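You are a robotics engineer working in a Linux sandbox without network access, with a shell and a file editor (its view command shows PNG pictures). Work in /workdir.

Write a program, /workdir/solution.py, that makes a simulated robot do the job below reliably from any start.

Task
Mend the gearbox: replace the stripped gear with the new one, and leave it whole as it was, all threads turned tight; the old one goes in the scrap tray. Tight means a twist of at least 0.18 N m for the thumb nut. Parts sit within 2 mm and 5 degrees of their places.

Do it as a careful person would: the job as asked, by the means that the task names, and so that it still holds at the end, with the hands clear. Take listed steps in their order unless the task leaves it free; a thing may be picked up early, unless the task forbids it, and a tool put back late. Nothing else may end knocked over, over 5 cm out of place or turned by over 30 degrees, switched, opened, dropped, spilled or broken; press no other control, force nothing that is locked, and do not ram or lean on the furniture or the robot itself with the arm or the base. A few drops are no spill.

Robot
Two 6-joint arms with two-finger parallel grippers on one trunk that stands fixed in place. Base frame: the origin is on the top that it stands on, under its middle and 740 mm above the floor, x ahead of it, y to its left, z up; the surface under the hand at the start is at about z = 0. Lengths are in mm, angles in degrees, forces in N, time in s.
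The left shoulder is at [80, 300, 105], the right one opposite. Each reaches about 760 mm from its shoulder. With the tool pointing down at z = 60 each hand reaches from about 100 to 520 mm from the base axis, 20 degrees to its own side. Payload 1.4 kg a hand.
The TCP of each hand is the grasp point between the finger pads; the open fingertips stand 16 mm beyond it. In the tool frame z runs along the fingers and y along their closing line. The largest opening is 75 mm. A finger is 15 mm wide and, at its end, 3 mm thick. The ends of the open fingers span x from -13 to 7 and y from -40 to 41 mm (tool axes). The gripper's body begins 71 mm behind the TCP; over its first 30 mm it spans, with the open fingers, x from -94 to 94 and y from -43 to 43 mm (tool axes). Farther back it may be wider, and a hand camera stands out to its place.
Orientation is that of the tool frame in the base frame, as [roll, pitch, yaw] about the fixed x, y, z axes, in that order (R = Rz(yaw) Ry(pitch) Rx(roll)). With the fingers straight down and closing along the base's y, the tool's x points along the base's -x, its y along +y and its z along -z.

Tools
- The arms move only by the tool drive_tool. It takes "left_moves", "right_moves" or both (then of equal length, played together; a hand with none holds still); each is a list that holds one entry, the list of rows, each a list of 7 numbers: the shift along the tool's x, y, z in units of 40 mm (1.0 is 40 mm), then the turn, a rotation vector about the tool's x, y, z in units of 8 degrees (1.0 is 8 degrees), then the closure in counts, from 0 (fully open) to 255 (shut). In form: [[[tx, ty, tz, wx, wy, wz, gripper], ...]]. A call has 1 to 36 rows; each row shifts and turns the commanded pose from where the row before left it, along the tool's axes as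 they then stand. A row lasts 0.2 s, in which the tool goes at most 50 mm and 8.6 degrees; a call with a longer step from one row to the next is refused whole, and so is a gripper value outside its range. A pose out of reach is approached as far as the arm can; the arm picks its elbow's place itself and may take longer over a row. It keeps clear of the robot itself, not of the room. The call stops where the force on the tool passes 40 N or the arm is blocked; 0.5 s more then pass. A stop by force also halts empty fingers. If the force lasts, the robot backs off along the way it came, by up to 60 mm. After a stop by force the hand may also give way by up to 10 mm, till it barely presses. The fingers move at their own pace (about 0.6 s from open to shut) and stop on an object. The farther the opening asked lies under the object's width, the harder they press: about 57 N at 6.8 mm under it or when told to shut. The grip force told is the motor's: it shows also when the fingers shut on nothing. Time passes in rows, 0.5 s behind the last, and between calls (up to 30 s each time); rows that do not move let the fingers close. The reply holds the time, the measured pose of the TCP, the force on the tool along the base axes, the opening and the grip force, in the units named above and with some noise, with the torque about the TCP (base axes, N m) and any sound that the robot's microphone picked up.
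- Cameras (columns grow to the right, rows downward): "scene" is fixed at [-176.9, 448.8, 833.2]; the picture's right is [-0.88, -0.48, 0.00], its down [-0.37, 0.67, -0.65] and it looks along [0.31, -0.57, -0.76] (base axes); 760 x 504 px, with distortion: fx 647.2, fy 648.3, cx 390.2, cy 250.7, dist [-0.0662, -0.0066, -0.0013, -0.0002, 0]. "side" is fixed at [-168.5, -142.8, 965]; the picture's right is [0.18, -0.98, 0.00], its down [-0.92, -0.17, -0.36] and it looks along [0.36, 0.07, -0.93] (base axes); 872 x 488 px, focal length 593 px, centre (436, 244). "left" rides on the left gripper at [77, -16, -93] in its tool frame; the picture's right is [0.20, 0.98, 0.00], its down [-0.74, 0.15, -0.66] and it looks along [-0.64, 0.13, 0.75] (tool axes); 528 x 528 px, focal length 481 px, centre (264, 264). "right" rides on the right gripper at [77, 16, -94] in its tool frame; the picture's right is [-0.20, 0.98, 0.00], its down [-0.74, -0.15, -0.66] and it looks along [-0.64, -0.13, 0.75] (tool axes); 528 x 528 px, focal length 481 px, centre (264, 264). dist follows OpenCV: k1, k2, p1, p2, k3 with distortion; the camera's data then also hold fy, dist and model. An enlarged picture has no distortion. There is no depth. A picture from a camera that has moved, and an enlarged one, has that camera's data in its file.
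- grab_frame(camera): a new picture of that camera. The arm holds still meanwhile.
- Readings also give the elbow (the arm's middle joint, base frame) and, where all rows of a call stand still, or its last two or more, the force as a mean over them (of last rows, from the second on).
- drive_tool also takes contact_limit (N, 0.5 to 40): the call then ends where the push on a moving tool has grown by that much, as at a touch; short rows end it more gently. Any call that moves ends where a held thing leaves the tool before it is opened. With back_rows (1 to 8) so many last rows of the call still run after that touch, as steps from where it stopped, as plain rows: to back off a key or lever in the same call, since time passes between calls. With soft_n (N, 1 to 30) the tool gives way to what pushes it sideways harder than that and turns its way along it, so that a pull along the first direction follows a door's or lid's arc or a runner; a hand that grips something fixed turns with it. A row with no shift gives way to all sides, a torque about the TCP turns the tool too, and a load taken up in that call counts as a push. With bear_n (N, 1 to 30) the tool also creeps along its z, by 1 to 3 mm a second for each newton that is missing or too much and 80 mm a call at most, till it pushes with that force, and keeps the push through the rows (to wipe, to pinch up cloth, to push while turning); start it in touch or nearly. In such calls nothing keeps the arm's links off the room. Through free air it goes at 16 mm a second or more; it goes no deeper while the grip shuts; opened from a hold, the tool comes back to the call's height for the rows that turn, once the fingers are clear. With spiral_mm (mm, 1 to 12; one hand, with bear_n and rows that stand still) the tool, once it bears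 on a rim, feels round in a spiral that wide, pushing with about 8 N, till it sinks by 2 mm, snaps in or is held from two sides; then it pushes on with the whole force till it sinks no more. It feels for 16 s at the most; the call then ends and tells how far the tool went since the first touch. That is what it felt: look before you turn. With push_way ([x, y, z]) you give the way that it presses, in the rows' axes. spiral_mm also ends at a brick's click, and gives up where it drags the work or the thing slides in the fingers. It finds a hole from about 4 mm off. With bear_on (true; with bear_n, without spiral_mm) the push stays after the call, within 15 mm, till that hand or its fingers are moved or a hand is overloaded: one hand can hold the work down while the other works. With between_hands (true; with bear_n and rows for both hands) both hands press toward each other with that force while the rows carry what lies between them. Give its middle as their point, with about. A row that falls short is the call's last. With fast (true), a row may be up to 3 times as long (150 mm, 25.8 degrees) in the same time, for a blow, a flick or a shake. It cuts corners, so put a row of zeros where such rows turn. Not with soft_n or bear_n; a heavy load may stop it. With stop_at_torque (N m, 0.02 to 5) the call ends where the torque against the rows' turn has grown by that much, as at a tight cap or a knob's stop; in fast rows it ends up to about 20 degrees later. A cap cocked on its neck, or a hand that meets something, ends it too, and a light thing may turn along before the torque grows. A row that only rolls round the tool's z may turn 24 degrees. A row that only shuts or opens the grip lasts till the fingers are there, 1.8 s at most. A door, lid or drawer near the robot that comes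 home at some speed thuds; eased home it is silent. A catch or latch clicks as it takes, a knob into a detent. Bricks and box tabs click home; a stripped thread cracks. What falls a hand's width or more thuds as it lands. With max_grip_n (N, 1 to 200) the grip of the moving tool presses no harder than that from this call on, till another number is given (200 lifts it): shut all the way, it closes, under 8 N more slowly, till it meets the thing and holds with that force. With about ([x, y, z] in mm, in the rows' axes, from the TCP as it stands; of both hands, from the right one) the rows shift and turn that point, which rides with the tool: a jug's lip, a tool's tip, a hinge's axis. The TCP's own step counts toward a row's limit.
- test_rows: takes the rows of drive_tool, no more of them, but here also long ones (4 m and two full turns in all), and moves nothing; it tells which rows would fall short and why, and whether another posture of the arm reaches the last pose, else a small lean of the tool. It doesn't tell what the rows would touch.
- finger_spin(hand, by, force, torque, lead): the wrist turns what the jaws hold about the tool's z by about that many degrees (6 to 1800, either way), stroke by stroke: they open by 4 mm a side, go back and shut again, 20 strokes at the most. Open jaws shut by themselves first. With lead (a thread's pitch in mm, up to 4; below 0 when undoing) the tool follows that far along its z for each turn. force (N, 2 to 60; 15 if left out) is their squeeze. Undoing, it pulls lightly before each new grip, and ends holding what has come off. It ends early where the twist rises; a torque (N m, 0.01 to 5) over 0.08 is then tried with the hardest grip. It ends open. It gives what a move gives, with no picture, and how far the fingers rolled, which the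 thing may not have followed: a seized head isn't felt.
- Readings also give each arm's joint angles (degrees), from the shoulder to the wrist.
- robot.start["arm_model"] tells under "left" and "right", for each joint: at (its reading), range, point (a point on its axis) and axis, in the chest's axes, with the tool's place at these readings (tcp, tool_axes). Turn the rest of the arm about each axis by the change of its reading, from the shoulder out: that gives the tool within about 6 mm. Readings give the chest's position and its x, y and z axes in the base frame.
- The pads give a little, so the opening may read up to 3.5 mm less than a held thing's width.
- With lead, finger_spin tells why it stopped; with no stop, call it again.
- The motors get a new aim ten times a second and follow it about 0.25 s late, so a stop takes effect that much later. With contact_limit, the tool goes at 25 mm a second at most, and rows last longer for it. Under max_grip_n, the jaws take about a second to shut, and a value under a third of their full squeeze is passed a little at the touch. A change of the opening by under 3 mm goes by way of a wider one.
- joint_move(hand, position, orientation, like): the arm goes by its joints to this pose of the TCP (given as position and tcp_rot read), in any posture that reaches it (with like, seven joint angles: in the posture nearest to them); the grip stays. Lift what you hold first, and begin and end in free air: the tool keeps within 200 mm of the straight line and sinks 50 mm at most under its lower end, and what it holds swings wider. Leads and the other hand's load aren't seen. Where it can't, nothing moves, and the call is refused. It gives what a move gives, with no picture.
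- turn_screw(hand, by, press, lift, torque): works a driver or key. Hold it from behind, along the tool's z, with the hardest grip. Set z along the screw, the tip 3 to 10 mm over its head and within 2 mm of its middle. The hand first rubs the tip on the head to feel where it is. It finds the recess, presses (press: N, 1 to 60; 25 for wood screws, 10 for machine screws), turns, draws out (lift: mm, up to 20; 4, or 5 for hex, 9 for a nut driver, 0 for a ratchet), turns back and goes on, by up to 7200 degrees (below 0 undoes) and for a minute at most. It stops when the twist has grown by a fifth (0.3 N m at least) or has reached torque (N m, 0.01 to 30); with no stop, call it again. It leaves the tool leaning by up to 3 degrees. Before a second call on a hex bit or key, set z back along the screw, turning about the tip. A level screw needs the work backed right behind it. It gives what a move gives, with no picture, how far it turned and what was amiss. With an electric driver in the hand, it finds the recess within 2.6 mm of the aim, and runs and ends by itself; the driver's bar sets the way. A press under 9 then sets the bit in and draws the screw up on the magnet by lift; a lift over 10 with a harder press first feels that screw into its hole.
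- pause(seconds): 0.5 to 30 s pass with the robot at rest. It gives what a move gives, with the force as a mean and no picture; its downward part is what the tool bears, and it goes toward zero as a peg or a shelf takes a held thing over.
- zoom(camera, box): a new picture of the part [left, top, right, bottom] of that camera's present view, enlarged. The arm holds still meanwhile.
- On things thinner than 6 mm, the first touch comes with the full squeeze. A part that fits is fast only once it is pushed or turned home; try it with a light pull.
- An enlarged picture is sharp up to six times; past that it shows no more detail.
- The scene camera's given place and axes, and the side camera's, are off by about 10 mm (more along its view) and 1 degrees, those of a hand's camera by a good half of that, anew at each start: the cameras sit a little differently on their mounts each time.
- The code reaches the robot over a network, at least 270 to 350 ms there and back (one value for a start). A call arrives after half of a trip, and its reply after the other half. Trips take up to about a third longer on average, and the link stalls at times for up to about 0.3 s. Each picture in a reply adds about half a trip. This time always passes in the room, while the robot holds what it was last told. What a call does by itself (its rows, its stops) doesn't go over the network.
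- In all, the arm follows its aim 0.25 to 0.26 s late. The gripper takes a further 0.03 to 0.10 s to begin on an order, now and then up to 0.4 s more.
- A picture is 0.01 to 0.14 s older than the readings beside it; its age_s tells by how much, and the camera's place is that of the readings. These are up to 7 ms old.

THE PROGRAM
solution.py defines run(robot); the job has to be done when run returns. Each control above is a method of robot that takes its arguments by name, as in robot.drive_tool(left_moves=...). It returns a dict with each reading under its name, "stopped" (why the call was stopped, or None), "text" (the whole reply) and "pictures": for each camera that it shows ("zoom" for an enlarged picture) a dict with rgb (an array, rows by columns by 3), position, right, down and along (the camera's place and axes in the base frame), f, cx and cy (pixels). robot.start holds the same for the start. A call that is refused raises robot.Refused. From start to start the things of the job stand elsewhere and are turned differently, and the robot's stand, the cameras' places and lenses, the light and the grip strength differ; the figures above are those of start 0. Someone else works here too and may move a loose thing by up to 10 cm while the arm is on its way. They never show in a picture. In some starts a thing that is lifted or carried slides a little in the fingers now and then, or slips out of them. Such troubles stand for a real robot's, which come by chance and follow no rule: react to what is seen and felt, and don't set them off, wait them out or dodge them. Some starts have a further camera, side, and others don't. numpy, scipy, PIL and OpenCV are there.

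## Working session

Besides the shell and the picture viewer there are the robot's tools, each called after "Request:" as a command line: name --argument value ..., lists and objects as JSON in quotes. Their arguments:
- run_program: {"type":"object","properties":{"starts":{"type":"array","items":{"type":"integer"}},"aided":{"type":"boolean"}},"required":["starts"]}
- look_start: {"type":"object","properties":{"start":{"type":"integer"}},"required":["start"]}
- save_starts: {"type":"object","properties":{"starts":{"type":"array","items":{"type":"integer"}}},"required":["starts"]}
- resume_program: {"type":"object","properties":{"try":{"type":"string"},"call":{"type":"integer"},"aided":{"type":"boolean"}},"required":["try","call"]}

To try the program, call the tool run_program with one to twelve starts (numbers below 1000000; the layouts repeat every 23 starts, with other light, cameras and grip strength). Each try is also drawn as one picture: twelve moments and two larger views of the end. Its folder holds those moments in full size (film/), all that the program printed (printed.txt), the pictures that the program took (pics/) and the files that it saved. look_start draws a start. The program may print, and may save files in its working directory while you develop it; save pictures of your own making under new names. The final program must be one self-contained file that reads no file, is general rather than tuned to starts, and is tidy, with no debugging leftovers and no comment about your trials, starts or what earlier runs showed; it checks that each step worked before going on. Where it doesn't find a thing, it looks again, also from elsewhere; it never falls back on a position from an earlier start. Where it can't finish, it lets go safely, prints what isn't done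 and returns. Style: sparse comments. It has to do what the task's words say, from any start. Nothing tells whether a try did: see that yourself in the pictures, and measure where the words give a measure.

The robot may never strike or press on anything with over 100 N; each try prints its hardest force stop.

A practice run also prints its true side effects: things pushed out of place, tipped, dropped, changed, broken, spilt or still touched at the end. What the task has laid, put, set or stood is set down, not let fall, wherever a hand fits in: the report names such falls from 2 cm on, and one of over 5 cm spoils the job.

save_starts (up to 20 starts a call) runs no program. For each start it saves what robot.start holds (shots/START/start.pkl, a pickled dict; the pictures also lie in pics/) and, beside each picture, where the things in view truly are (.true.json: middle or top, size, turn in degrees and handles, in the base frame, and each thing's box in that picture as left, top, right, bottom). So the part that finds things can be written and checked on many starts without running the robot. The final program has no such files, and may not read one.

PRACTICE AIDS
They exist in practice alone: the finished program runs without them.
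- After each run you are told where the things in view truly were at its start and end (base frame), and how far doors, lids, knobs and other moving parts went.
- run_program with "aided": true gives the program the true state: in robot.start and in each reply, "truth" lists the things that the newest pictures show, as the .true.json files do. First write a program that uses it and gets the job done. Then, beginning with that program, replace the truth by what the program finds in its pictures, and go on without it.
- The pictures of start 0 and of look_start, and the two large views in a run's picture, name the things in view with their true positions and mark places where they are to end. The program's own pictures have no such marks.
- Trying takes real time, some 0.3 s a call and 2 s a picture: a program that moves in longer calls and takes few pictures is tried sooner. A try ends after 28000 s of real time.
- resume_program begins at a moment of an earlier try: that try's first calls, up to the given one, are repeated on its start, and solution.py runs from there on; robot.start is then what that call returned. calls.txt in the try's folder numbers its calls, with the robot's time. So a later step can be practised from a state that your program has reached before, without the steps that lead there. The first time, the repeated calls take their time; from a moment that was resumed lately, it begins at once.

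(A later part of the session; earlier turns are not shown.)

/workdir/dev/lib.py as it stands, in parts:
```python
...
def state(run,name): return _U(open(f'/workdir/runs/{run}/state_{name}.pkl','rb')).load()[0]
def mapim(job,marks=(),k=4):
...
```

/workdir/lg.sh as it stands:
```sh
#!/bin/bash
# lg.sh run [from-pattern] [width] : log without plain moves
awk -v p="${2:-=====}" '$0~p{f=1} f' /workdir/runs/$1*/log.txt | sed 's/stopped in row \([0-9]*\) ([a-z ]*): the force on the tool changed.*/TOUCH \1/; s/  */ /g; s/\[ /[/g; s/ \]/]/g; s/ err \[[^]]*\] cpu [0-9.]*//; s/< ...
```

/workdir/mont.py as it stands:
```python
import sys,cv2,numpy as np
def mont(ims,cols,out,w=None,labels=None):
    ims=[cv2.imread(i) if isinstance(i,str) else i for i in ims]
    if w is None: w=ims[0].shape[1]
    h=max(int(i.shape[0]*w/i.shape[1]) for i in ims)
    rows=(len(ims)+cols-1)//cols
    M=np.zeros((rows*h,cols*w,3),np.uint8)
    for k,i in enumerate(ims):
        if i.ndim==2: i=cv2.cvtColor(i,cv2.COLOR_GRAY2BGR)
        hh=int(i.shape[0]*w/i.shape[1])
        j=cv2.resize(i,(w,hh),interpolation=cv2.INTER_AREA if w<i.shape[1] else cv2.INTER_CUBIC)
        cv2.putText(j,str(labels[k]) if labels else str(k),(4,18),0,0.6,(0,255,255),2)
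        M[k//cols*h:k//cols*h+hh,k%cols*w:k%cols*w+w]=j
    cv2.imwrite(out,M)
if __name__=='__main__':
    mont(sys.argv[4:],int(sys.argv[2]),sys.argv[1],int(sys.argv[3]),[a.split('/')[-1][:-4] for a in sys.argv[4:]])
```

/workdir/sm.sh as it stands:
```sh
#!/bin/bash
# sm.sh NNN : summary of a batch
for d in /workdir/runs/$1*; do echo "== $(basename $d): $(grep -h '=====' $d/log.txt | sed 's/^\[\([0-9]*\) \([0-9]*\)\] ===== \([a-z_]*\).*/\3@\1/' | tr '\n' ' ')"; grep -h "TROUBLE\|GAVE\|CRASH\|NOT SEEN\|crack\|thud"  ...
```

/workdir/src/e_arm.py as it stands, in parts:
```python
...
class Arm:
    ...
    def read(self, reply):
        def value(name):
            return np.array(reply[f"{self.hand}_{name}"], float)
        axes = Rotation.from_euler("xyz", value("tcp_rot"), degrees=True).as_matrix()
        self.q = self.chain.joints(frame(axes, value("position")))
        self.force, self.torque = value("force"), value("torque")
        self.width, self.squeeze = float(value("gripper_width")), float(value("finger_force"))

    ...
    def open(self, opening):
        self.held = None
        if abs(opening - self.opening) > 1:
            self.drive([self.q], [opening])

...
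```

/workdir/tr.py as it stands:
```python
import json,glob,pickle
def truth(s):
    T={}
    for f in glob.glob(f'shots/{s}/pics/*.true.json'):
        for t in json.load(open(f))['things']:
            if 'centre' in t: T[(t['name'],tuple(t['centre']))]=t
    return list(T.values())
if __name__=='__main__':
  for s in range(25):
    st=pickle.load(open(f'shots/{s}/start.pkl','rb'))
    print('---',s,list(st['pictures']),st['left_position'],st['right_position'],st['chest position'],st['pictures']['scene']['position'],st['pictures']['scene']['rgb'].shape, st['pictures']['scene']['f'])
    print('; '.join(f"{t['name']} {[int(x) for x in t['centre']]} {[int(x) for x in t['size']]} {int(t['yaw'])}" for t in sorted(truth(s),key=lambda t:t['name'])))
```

Request:
run_program --starts '[45,24,26,0,21,18]'

```text
start 45: the program ran to its end; ended at 563 s after 336 calls; force stops 0; side effects: none; picture: runs/025_start45/film.png
truly, at the start (base frame, mm): wrist gearbox middle [144.0, -101.0, 46.0], turned -119.0 degrees; steel pinion middle [161.0, -70.0, 56.0], turned -104.0 degrees; output gear middle [122.0, -141.0, 56.0], turned -110.0 degrees; new gear middle [-24.0, -279.0, 10.0], turned 173.0 degrees; clear cover middle [144.0, -101.0, 76.0], turned -119.0 degrees; thumb nut middle [144.0, -101.0, 93.0], turned -119.0 degrees; stripped gear middle [144.0, -101.0, 56.0], turned -119.0 degrees; scrap tray top [160.0, 130.0, 4.0], turned -90.0 degrees; lid middle [475.0, 190.0, 153.0], turned -80.0 degrees; penetrating oil can middle [475.0, 190.0, 81.0], turned -80.0 degrees; leaflet middle [438.0, -215.0, 133.0], turned -83.0 degrees; spacer sleeve middle [210.0, 240.0, 15.0], turned -80.0 degrees; scrap tray middle [160.0, 130.0, 15.0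], turned -90.0 degrees; parts bin middle [475.0, -560.0, 63.0], turned -90.0 degrees; parts bin middle [475.0, 680.0, 63.0], turned -93.0 degrees
truly, at the end (base frame, mm): wrist gearbox middle [145.0, -102.0, 46.0], turned -118.0 degrees; steel pinion middle [161.0, -71.0, 56.0], turned -103.0 degrees; output gear middle [123.0, -142.0, 56.0], turned -109.0 degrees; new gear middle [145.0, -102.0, 56.0], turned -51.0 degrees; clear cover middle [144.0, -102.0, 76.0], turned -118.0 degrees; thumb nut middle [145.0, -102.0, 93.0], turned -127.0 degrees; stripped gear middle [159.0, 131.0, 14.0], turned 150.0 degrees; scrap tray top [160.0, 130.0, 4.0], turned -90.0 degrees; spacer sleeve middle [210.0, 240.0, 15.0], turned -80.0 degrees; leaflet middle [438.0, -215.0, 133.0], turned -83.0 degrees; parts bin middle [475.0, -560.0, 63.0], turned -90.0 degrees; scrap tray middle [160.0, 130.0, 15.0], turned -90.0 degrees; lid middle [475.0, 190.0, 153.0], turned -80.0 degrees; penetrating oil can middle [475.0, 190.0, 81.0], turned -80.0 degrees; parts bin middle [475.0, 680.0, 63.0], turned -93.0 degrees

start 24: the program ran to its end; ended at 554 s after 324 calls; force stops 0; side effects: none; picture: runs/025_start24/film.png
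truly, at the start (base frame, mm): wrist gearbox middle [311.0, -164.0, 46.0], turned -91.0 degrees; steel pinion middle [312.0, -129.0, 56.0], turned -76.0 degrees; output gear middle [311.0, -210.0, 56.0], turned -82.0 degrees; new gear middle [133.0, -152.0, 10.0], turned -124.0 degrees; clear cover middle [311.0, -164.0, 76.0], turned -91.0 degrees; thumb nut middle [311.0, -164.0, 93.0], turned -91.0 degrees; stripped gear middle [311.0, -164.0, 56.0], turned -91.0 degrees; scrap tray top [210.0, 180.0, 4.0], turned -90.0 degrees; lid middle [525.0, 240.0, 153.0], turned -80.0 degrees; penetrating oil can middle [525.0, 240.0, 81.0], turned -80.0 degrees; spacer sleeve middle [260.0, 290.0, 15.0], turned -80.0 degrees; leaflet middle [478.0, -80.0, 133.0], turned -86.0 degrees; scrap tray middle [210.0, 180.0, 15.0], turned -90.0 degrees; parts bin middle [525.0, -510.0, 63.0], turned -90.0 degrees
truly, at the end (base frame, mm): wrist gearbox middle [311.0, -164.0, 46.0], turned -91.0 degrees; steel pinion middle [311.0, -129.0, 56.0], turned -76.0 degrees; output gear middle [310.0, -210.0, 56.0], turned -82.0 degrees; new gear middle [311.0, -164.0, 56.0], turned -45.0 degrees; clear cover middle [311.0, -164.0, 76.0], turned -91.0 degrees; thumb nut middle [311.0, -164.0, 93.0], turned -42.0 degrees; stripped gear middle [208.0, 183.0, 14.0], turned -50.0 degrees; scrap tray top [210.0, 180.0, 4.0], turned -90.0 degrees; spacer sleeve middle [260.0, 290.0, 15.0], turned -80.0 degrees; scrap tray middle [210.0, 180.0, 15.0], turned -90.0 degrees; parts bin middle [525.0, -510.0, 63.0], turned -90.0 degrees; lid middle [525.0, 240.0, 153.0], turned -80.0 degrees; penetrating oil can middle [525.0, 240.0, 81.0], turned -80.0 degrees; leaflet middle [478.0, -80.0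, 133.0], turned -86.0 degrees

start 26: the program ran to its end; ended at 582 s after 364 calls; force stops 1, the hardest at 45 N; side effects: none; picture: runs/025_start26/film.png
truly, at the start (base frame, mm): wrist gearbox middle [157.0, 97.0, 46.0], turned -60.0 degrees; steel pinion middle [139.0, 128.0, 56.0], turned -45.0 degrees; output gear middle [180.0, 58.0, 56.0], turned -51.0 degrees; new gear middle [82.0, -162.0, 10.0], turned 87.0 degrees; clear cover middle [157.0, 97.0, 76.0], turned -60.0 degrees; thumb nut middle [157.0, 97.0, 93.0], turned -60.0 degrees; stripped gear middle [157.0, 97.0, 56.0], turned -60.0 degrees; scrap tray top [210.0, 380.0, 4.0], turned -90.0 degrees; parts bin middle [525.0, -310.0, 63.0], turned -90.0 degrees; scrap tray middle [210.0, 380.0, 15.0], turned -90.0 degrees; spacer sleeve middle [260.0, 490.0, 15.0], turned -80.0 degrees; lid middle [525.0, 440.0, 153.0], turned -80.0 degrees; penetrating oil can middle [525.0, 440.0, 81.0], turned -80.0 degrees; leaflet middle [414.0, 38.0, 133.0], turned -89.0 degrees
truly, at the end (base frame, mm): wrist gearbox middle [157.0, 98.0, 46.0], turned -60.0 degrees; steel pinion middle [139.0, 128.0, 56.0], turned -45.0 degrees; output gear middle [179.0, 59.0, 56.0], turned -51.0 degrees; new gear middle [157.0, 98.0, 56.0], turned 7.0 degrees; clear cover middle [157.0, 98.0, 76.0], turned -60.0 degrees; thumb nut middle [157.0, 98.0, 93.0], turned -20.0 degrees; stripped gear middle [209.0, 381.0, 14.0], turned 130.0 degrees; scrap tray top [210.0, 380.0, 4.0], turned -90.0 degrees; scrap tray middle [210.0, 380.0, 15.0], turned -90.0 degrees; spacer sleeve middle [260.0, 490.0, 15.0], turned -80.0 degrees; lid middle [567.0, 457.0, 153.0], turned -80.0 degrees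; knurled nut middle [245.0, -758.0, 7.0], turned -90.0 degrees; parts bin middle [525.0, -310.0, 63.0], turned -90.0 degrees; penetrating oil can middle [567.0, 457.0, 81.0], turned -80.0 degrees; knurled nut middle [245.0, -814.0, 7.0], turned -90.0 degrees; parts bin middle [525.0, -690.0, 63.0], turned -87.0 degrees

start 0: the program ran to its end; ended at 388 s after 266 calls; force stops 5, the hardest at 56 N; side effects: none; picture: runs/025_start0/film.png
truly, at the start (base frame, mm): wrist gearbox middle [114.0, -74.0, 46.0], turned -97.0 degrees; steel pinion middle [119.0, -39.0, 56.0], turned -82.0 degrees; output gear middle [108.0, -119.0, 56.0], turned -88.0 degrees; new gear middle [249.0, -51.0, 10.0], turned 44.0 degrees; clear cover middle [114.0, -74.0, 76.0], turned -97.0 degrees; thumb nut middle [114.0, -74.0, 93.0], turned -97.0 degrees; stripped gear middle [114.0, -74.0, 56.0], turned -97.0 degrees; scrap tray top [210.0, 180.0, 4.0], turned -90.0 degrees; lid middle [525.0, 240.0, 153.0], turned -80.0 degrees; penetrating oil can middle [525.0, 240.0, 81.0], turned -80.0 degrees; spacer sleeve middle [260.0, 290.0, 15.0], turned -80.0 degrees; leaflet middle [425.0, -148.0, 133.0], turned -92.0 degrees; scrap tray middle [210.0, 180.0, 15.0], turned -90.0 degrees; parts bin middle [525.0, -510.0, 63.0], turned -90.0 degrees
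truly, at the end (base frame, mm): wrist gearbox middle [114.0, -74.0, 46.0], turned -98.0 degrees; steel pinion middle [119.0, -39.0, 56.0], turned -82.0 degrees; output gear middle [108.0, -119.0, 56.0], turned -89.0 degrees; new gear middle [115.0, -74.0, 56.0], turned -30.0 degrees; clear cover middle [114.0, -74.0, 76.0], turned -97.0 degrees; thumb nut middle [387.0, -502.0, 9.0], turned -160.0 degrees; stripped gear middle [209.0, 180.0, 14.0], turned 90.0 degrees; scrap tray top [210.0, 180.0, 4.0], turned -90.0 degrees; spacer sleeve middle [260.0, 290.0, 15.0], turned -80.0 degrees; scrap tray middle [210.0, 180.0, 15.0], turned -90.0 degrees; lid middle [525.0, 240.0, 153.0], turned -80.0 degrees; leaflet middle [425.0, -148.0, 133.0], turned -92.0 degrees; parts bin middle [544.0, -489.0, 63.0], turned -83.0 degrees; penetrating oil can middle [525.0, 240.0, 81.0], turned -80.0 degrees
GAVE UP the right arm was stopped: stopped in row 3 (right hand): the force on the tool passed its limit at 56 N (the readings are from after the stop); the commanded pose is now the measured one

start 21: the program ran to its end; ended at 516 s after 298 calls; force stops 0; side effects: none; picture: runs/025_start21/film.png
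truly, at the start (base frame, mm): wrist gearbox middle [88.0, -137.0, 46.0], turned -27.0 degrees; steel pinion middle [57.0, -121.0, 56.0], turned -12.0 degrees; output gear middle [129.0, -157.0, 56.0], turned -18.0 degrees; new gear middle [234.0, -27.0, 10.0], turned -89.0 degrees; clear cover middle [88.0, -137.0, 76.0], turned -27.0 degrees; thumb nut middle [88.0, -137.0, 93.0], turned -27.0 degrees; stripped gear middle [88.0, -137.0, 56.0], turned -27.0 degrees; scrap tray top [210.0, 180.0, 4.0], turned -90.0 degrees; lid middle [525.0, 240.0, 153.0], turned -80.0 degrees; penetrating oil can middle [525.0, 240.0, 81.0], turned -80.0 degrees; spacer sleeve middle [260.0, 290.0, 15.0], turned -80.0 degrees; scrap tray middle [210.0, 180.0, 15.0], turned -90.0 degrees; leaflet middle [432.0, -52.0, 133.0], turned -89.0 degrees; parts bin middle [525.0, -510.0, 63.0], turned -90.0 degrees
truly, at the end (base frame, mm): wrist gearbox middle [88.0, -137.0, 46.0], turned -27.0 degrees; steel pinion middle [57.0, -121.0, 56.0], turned -12.0 degrees; output gear middle [128.0, -158.0, 56.0], turned -18.0 degrees; new gear middle [88.0, -137.0, 56.0], turned -95.0 degrees; clear cover middle [88.0, -137.0, 76.0], turned -27.0 degrees; thumb nut middle [88.0, -137.0, 93.0], turned 82.0 degrees; stripped gear middle [210.0, 180.0, 14.0], turned -110.0 degrees; scrap tray top [210.0, 180.0, 4.0], turned -90.0 degrees; spacer sleeve middle [260.0, 290.0, 15.0], turned -80.0 degrees; scrap tray middle [210.0, 180.0, 15.0], turned -90.0 degrees; parts bin middle [525.0, -510.0, 63.0], turned -90.0 degrees; penetrating oil can middle [525.0, 240.0, 81.0], turned -80.0 degrees; leaflet middle [432.0, -52.0, 133.0], turned -89.0 degrees

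start 18: the program ran to its end; ended at 589 s after 349 calls; force stops 0; side effects: none; picture: runs/025_start18/film.png
truly, at the start (base frame, mm): wrist gearbox middle [239.0, -34.0, 46.0], turned -150.0 degrees; steel pinion middle [270.0, -16.0, 56.0], turned -135.0 degrees; output gear middle [200.0, -57.0, 56.0], turned -141.0 degrees; new gear middle [25.0, -89.0, 10.0], turned -120.0 degrees; clear cover middle [239.0, -34.0, 76.0], turned -150.0 degrees; thumb nut middle [239.0, -34.0, 93.0], turned -150.0 degrees; stripped gear middle [239.0, -34.0, 56.0], turned -150.0 degrees; scrap tray top [210.0, 180.0, 4.0], turned -90.0 degrees; lid middle [525.0, 240.0, 153.0], turned -80.0 degrees; penetrating oil can middle [525.0, 240.0, 81.0], turned -80.0 degrees; spacer sleeve middle [260.0, 290.0, 15.0], turned -80.0 degrees; leaflet middle [504.0, -137.0, 133.0], turned -82.0 degrees; scrap tray middle [210.0, 180.0, 15.0], turned -90.0 degrees; parts bin middle [525.0, -510.0, 63.0], turned -90.0 degrees
truly, at the end (base frame, mm): wrist gearbox middle [240.0, -34.0, 46.0], turned -150.0 degrees; steel pinion middle [270.0, -17.0, 56.0], turned -135.0 degrees; new gear middle [240.0, -34.0, 56.0], turned 8.0 degrees; clear cover middle [240.0, -35.0, 76.0], turned -149.0 degrees; thumb nut middle [240.0, -34.0, 93.0], turned -175.0 degrees; stripped gear middle [211.0, 180.0, 14.0], turned 50.0 degrees; scrap tray top [210.0, 180.0, 4.0], turned -90.0 degrees; spacer sleeve middle [260.0, 290.0, 15.0], turned -80.0 degrees; scrap tray middle [210.0, 180.0, 15.0], turned -90.0 degrees; parts bin middle [525.0, -510.0, 63.0], turned -90.0 degrees; lid middle [525.0, 240.0, 153.0], turned -80.0 degrees; penetrating oil can middle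 [525.0, 240.0, 81.0], turned -80.0 degrees; leaflet middle [504.0, -137.0, 133.0], turned -82.0 degrees
```

```bash
cd /workdir; ./sm.sh 025 10
```

```text
== 025_start0: survey@0 remove_nut@10 remove_cover@70 scrap_old_gear@90 fit_new_gear@129 fit_cover@163 fit_nut@224 
[177 285] TROUBLE Slipped the cover slipped out of the fingers drive<follow<approach<go<go_to_box
[182 290] look r cover NOT SEEN 0.28
[193 299] look r cover NOT SEEN 0.35
[198 304] TROUBLE Moved the cover was not where it had been pick_up<fetch<fit<fit_cover
[240 360]    r approach<go<go_to_box 22 p [ 258.7 -348.7  175.3] F [0.  0.8 0.2] Tz -0.03 w 23.7 0.0 heard: thud stopped in row 13 (right ha
[240 360] TROUBLE Slipped the thumb nut slipped out of the fingers drive<follow<approach<go<go_to_box
[249 371] TROUBLE Trouble the right arm was stopped: stopped in row 16 (right hand): the force on the tool passed its limit at 44 N (the rea
[252 374] TROUBLE Trouble the right arm was stopped: stopped in row 3 (right hand): the force on the tool passed its limit at 46 N (the read
[257 378] TROUBLE Trouble the right arm was stopped: stopped in row 2 (right hand): the force on the tool passed its limit at 55 N (the read
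[260 382] TROUBLE Trouble the right arm was stopped: stopped in row 5 (right hand): the force on the tool passed its limit at 46 N (the read
   W80.0 
== 025_start18: survey@0 remove_nut@10 remove_cover@77 scrap_old_gear@98 fit_new_gear@137 fit_cover@178 fit_nut@224 check_box@340 clear_hands@346 end@349 
   W80.7 W80.5 W91.0 W91.2 W80.7 W80.2 W69.3 W88.5 T0.09 T0.143 T0.207 T0.277 T0.347 
== 025_start21: survey@0 remove_nut@10 remove_cover@74 scrap_old_gear@96 fit_new_gear@133 fit_cover@165 fit_nut@191 check_box@289 clear_hands@295 end@298 
   W80.0 T0.107 T0.15 T0.19 T0.293 T0.347 
== 025_start24: survey@0 remove_nut@10 remove_cover@75 scrap_old_gear@98 fit_new_gear@139 fit_cover@179 fit_nut@213 check_box@315 clear_hands@321 end@324 
   W81.2 W80.9 T0.077 T0.063 T0.11 T0.173 T0.237 T0.267 T0.39 
== 025_start26: survey@0 remove_nut@10 remove_cover@74 scrap_old_gear@97 fit_new_gear@127 fit_cover@207 fit_nut@258 check_box@355 clear_hands@361 end@364 
[141 243] TROUBLE Moved the new gear was not where it had been pick_up<fetch<fit<fit_new_gear
[145 246] TROUBLE Moved the new gear was not where it had been pick_up<fetch<fit<fit_new_gear
[171 279] TROUBLE Moved the new gear was not where it had been pick_up<fetch<fit<fit_new_gear
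[211 330] TROUBLE Trouble the left arm was stopped: stopped in row 23 (left hand): the force on the tool passed its limit at 45 N (the readi
[219 338] TROUBLE Trouble the left hand does not get to its place settle<pick_up<fetch<fit<fit_cover
   W91.5 W89.6 W80.5 T0.107 T0.153 T0.21 T0.26 T0.303 
== 025_start45: survey@0 remove_nut@10 remove_cover@72 scrap_old_gear@93 fit_new_gear@130 fit_cover@183 fit_nut@227 check_box@327 clear_hands@333 end@336 
[188 313] TROUBLE Moved the cover was not where it had been pick_up<fetch<fit<fit_cover
[192 316] TROUBLE Moved the cover was not where it had been pick_up<fetch<fit<fit_cover
   W80.3 W80.5 T0.12 T0.143 T0.18 T0.217 T0.323 T0.443 
```

```bash
cd /workdir && ./lg.sh 025_start26 "=== fit_cover" 150 | grep -v settled | head -16;  grep "spots" runs/025_start26/log.txt runs/025_start0/log.txt | cut -c1-120; ./lg.sh 025_start0 "=== fit_nut" 150 | grep -v "settle\| no:" | head -24; cat > /tmp/t.py <<'E'
exec(open('dev/lib.py').read())
a=mapim(state('025_start26','fit_cover'));b=mapim(state('025_start0','fit_nut'))
c=[cv2.resize(cv2.imread(sorted(glob.glob(f'runs/{r}/film/*'))[k]),(640,400)) for r,k in(('025_start26',8),('025_start0',11))]
cv2.imwrite('v/a.png',np.vstack([np.hstack([a,b]),np.hstack(c)]))
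E
python3 /tmp/t.py; ls runs/025_start26/film
```

```text
[207 321] ===== fit_cover call 207 real 356
[208 323] l open<pick_up<fetch<fit 1 p [146.4 89.7 121.8] F [-0.5 -0.9 -0.3] Tz -0.01 w 46.2 0.1
[208 323] ranked l 92 [1. 1.1 1.5 1.7] [-24. 33. 77. 67. 88. 1.] cpu 0.1
[211 330] l approach<go<pick_up 23 p [447.7 443.5 93.6] F [-0.1 -0.5 0.1] Tz 0.02 w 46.2 0.1 stopped in row 23 (left hand): the force on the tool pass
[211 330] TROUBLE Trouble the left arm was stopped: stopped in row 23 (left hand): the force on the tool passed its limit at 45 N (the readings are fr
[211 330] ranked l 92 [1.7 1.8 2. 2.1] [-21. 32. 79. 66. 88. -26.] cpu 0.1
[214 332] l approach<go<pick_up 4 p [403.1 447.8 54.] F [-0.5 0.4 0.] Tz 0.02 w 46.2 0.1
[215 332] look l cover [393.3 446.8 -2.1 0.7 -0.7 90.3] 0.85
[216 334] l settle<pick_up 2 p [406.1 449.7 34.8] F [1.1 0.2 1.5] Tz 0.04 w 46.2 0.1
[217 334] look l cover [393. 447.7 -1.6 0.3 -0.5 90.6] 0.83
[218 336] l settle<pick_up 2 p [417.1 456.2 23.6] F [0.4 0. 2.1] Tz 0.04 w 46.2 0.1 the left forearm leant on something, up to 12 N
[219 338] l settle<pick_up 2 p [416.1 454.1 22.8] F [0. 0.2 3.7] Tz -0.02 w 46.2 0.0 the left forearm leant on something, up to 19 N
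[219 338] TROUBLE Trouble the left hand does not get to its place settle<pick_up<fetch<fit<fit_cover
[220 339] l rise<back_off<attempt 4 p [391.9 444.8 51.9] F [-0.7 -0.5 -1.1] Tz 0.01 w 46.2 0.1 the left forearm leant on something, up to 19 N
[220 339] ranked l 92 [1.3 1.5 1.5 1.7] [-24. 33. 77. 67. 88. -8.] cpu 0.1
[223 342] l approach<go<pick_up 3 p [408.3 451. 54.] F [-0.3 -0.7 -0.5] Tz -0.04 w 46.2 0.2
runs/025_start26/log.txt:[66 145] spots (1.9, 380.0, 440.0) (3.0, 380.0, 410.0) (3.1, 380.0, 420.0)
runs/025_start26/log.txt:[66 145] spots (1.3, 90.0, 0.0) (1.3, 90.0, -70.0) (1.7, 260.0, 120.0)
runs/025_start26/log.txt:[89 175] spots (1.9, 380.0, 440.0) (3.0, 380.0, 410.0) (3.1, 380.0, 420.0)
runs/025_start26/log.txt:[155 256] spots (1.6, 180.0, -60.0) (1.9, 90.0, 10.0) (2.9, 240.0, -40.0)
runs/025_start0/log.txt:[62 134] spots (0.9, 230.0, -430.0) (0.9, 220.0, -440.0) (1.0, 240.0, -440.0)
runs/025_start0/log.txt:[62 134] spots (1.1, 100.0, -510.0) (1.4, 200.0, -230.0) (1.4, 260.0, -130.0)
runs/025_start0/log.txt:[82 166] spots (1.1, 270.0, -490.0) (1.1, 270.0, -470.0) (1.2, 270.0, -510.0)
[224 337] ===== fit_nut call 224 real 373
[225 339] r open<pick_up<fetch<fit_nut 1 p [121. -77.8 126.] F [0. 0.1 0.] Tz 0.0 w 52.4 0.1
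[225 339] ranked r 348 [0.3 0.3 0.3 0.3] [-77. 1. 120. 60. 90. -4.] cpu 0.4
[228 346] r approach<go<pick_up 24 p [104.1 -511.7 55.8] F [-0.2 0.9 0.1] Tz 0.03 w 52.4 0.0
[229 346] look r thumb nut [101.4 -508.2 -0.1 1.2 -1.2 -80.2] 0.79
[231 348] look r thumb nut [101.4 -508.2 -0.1 1.3 -0.7 -80.2] 0.8
[235 353] r shut<pick_up<fetch<fit_nut 2 p [101.4 -503.7 19.7] F [0.8 -0.1 0.] Tz -0.05 w 30.5 56.0
[236 355] r pick_up<fetch<fit_nut 2 p [102.4 -507.1 40.7] F [-0.4 0.4 -0.3] Tz 0.0 w 30.5 56.5
[237 355] grip thumb nut [-0.6 -0.3 -19.9 1.3 1.1 -10.4]
[237 355] ranked r 42 [0.4 0.4 0.4 0.4] [69. -2. 106. 75. 90. 32.] cpu 0.1
[240 360] r approach<go<go_to_box 22 p [258.7 -348.7 175.3] F [0. 0.8 0.2] Tz -0.03 w 23.7 0.0 heard: thud stopped in row 13 (right hand): the held th
[240 360] TROUBLE Slipped the thumb nut slipped out of the fingers drive<follow<approach<go<go_to_box
[241 361] r open<gaze<find<trace 1 p [258.7 -349.7 175.2] F [-0.2 0.7 -1.3] Tz 0.0 w 75.0 0.0
[241 361] ranked r 436 [0.5 0.5 0.6 0.6] [-9. -26. 119. 79. 92. 15.] cpu 0.3
[244 363] r approach<go<gaze 2 p [202.4 -315.6 147.5] F [0.6 0.3 0.6] Tz 0.01 w 75.0 0.1
[245 363] not there thumb nut [267.8 -342.1 -4.7 -0.5 -0.3 -34.5] 0.15
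[245 363] look r thumb nut [393.2 -507.1 -7. -1.7 2.8 -34.5] 0.81
[246 365] r open<pick_up<fetch<fit_nut 1 p [202.1 -316. 147.7] F [1. 0.8 1.5] Tz -0.01 w 52.1 0.1
[246 365] ranked r 268 [1.2 1.2 1.6 1.7] [-39. 31. 83. 68. 90. 74.] cpu 0.3
[249 371] r approach<go<pick_up 16 p [388.6 -506.7 80.4] F [-2.3 0.4 4.6] Tz -0.06 w 51.7 0.0 stopped in row 16 (right hand): the force on the tool pa
[249 371] TROUBLE Trouble the right arm was stopped: stopped in row 16 (right hand): the force on the tool passed its limit at 44 N (the readings are 
[249 371] ranked r 268 [1.2 1.7 1.8 2.1] [-40. 27. 89. 65. 90. 94.] cpu 0.3
[252 374] r approach<go<pick_up 3 p [391.6 -496.9 79.8] F [-2.1 0.4 6.9] Tz -0.02 w 51.7 0.1 stopped in row 3 (right hand): the force on the tool pass
[252 374] TROUBLE Trouble the right arm was stopped: stopped in row 3 (right hand): the force on the tool passed its limit at 46 N (the readings are f
00_0s.png
01_19s.png
02_55s.png
03_83s.png
04_109s.png
05_154s.png
06_191s.png
07_256s.png
08_321s.png
09_398s.png
10_552s.png
11_582s.png
```

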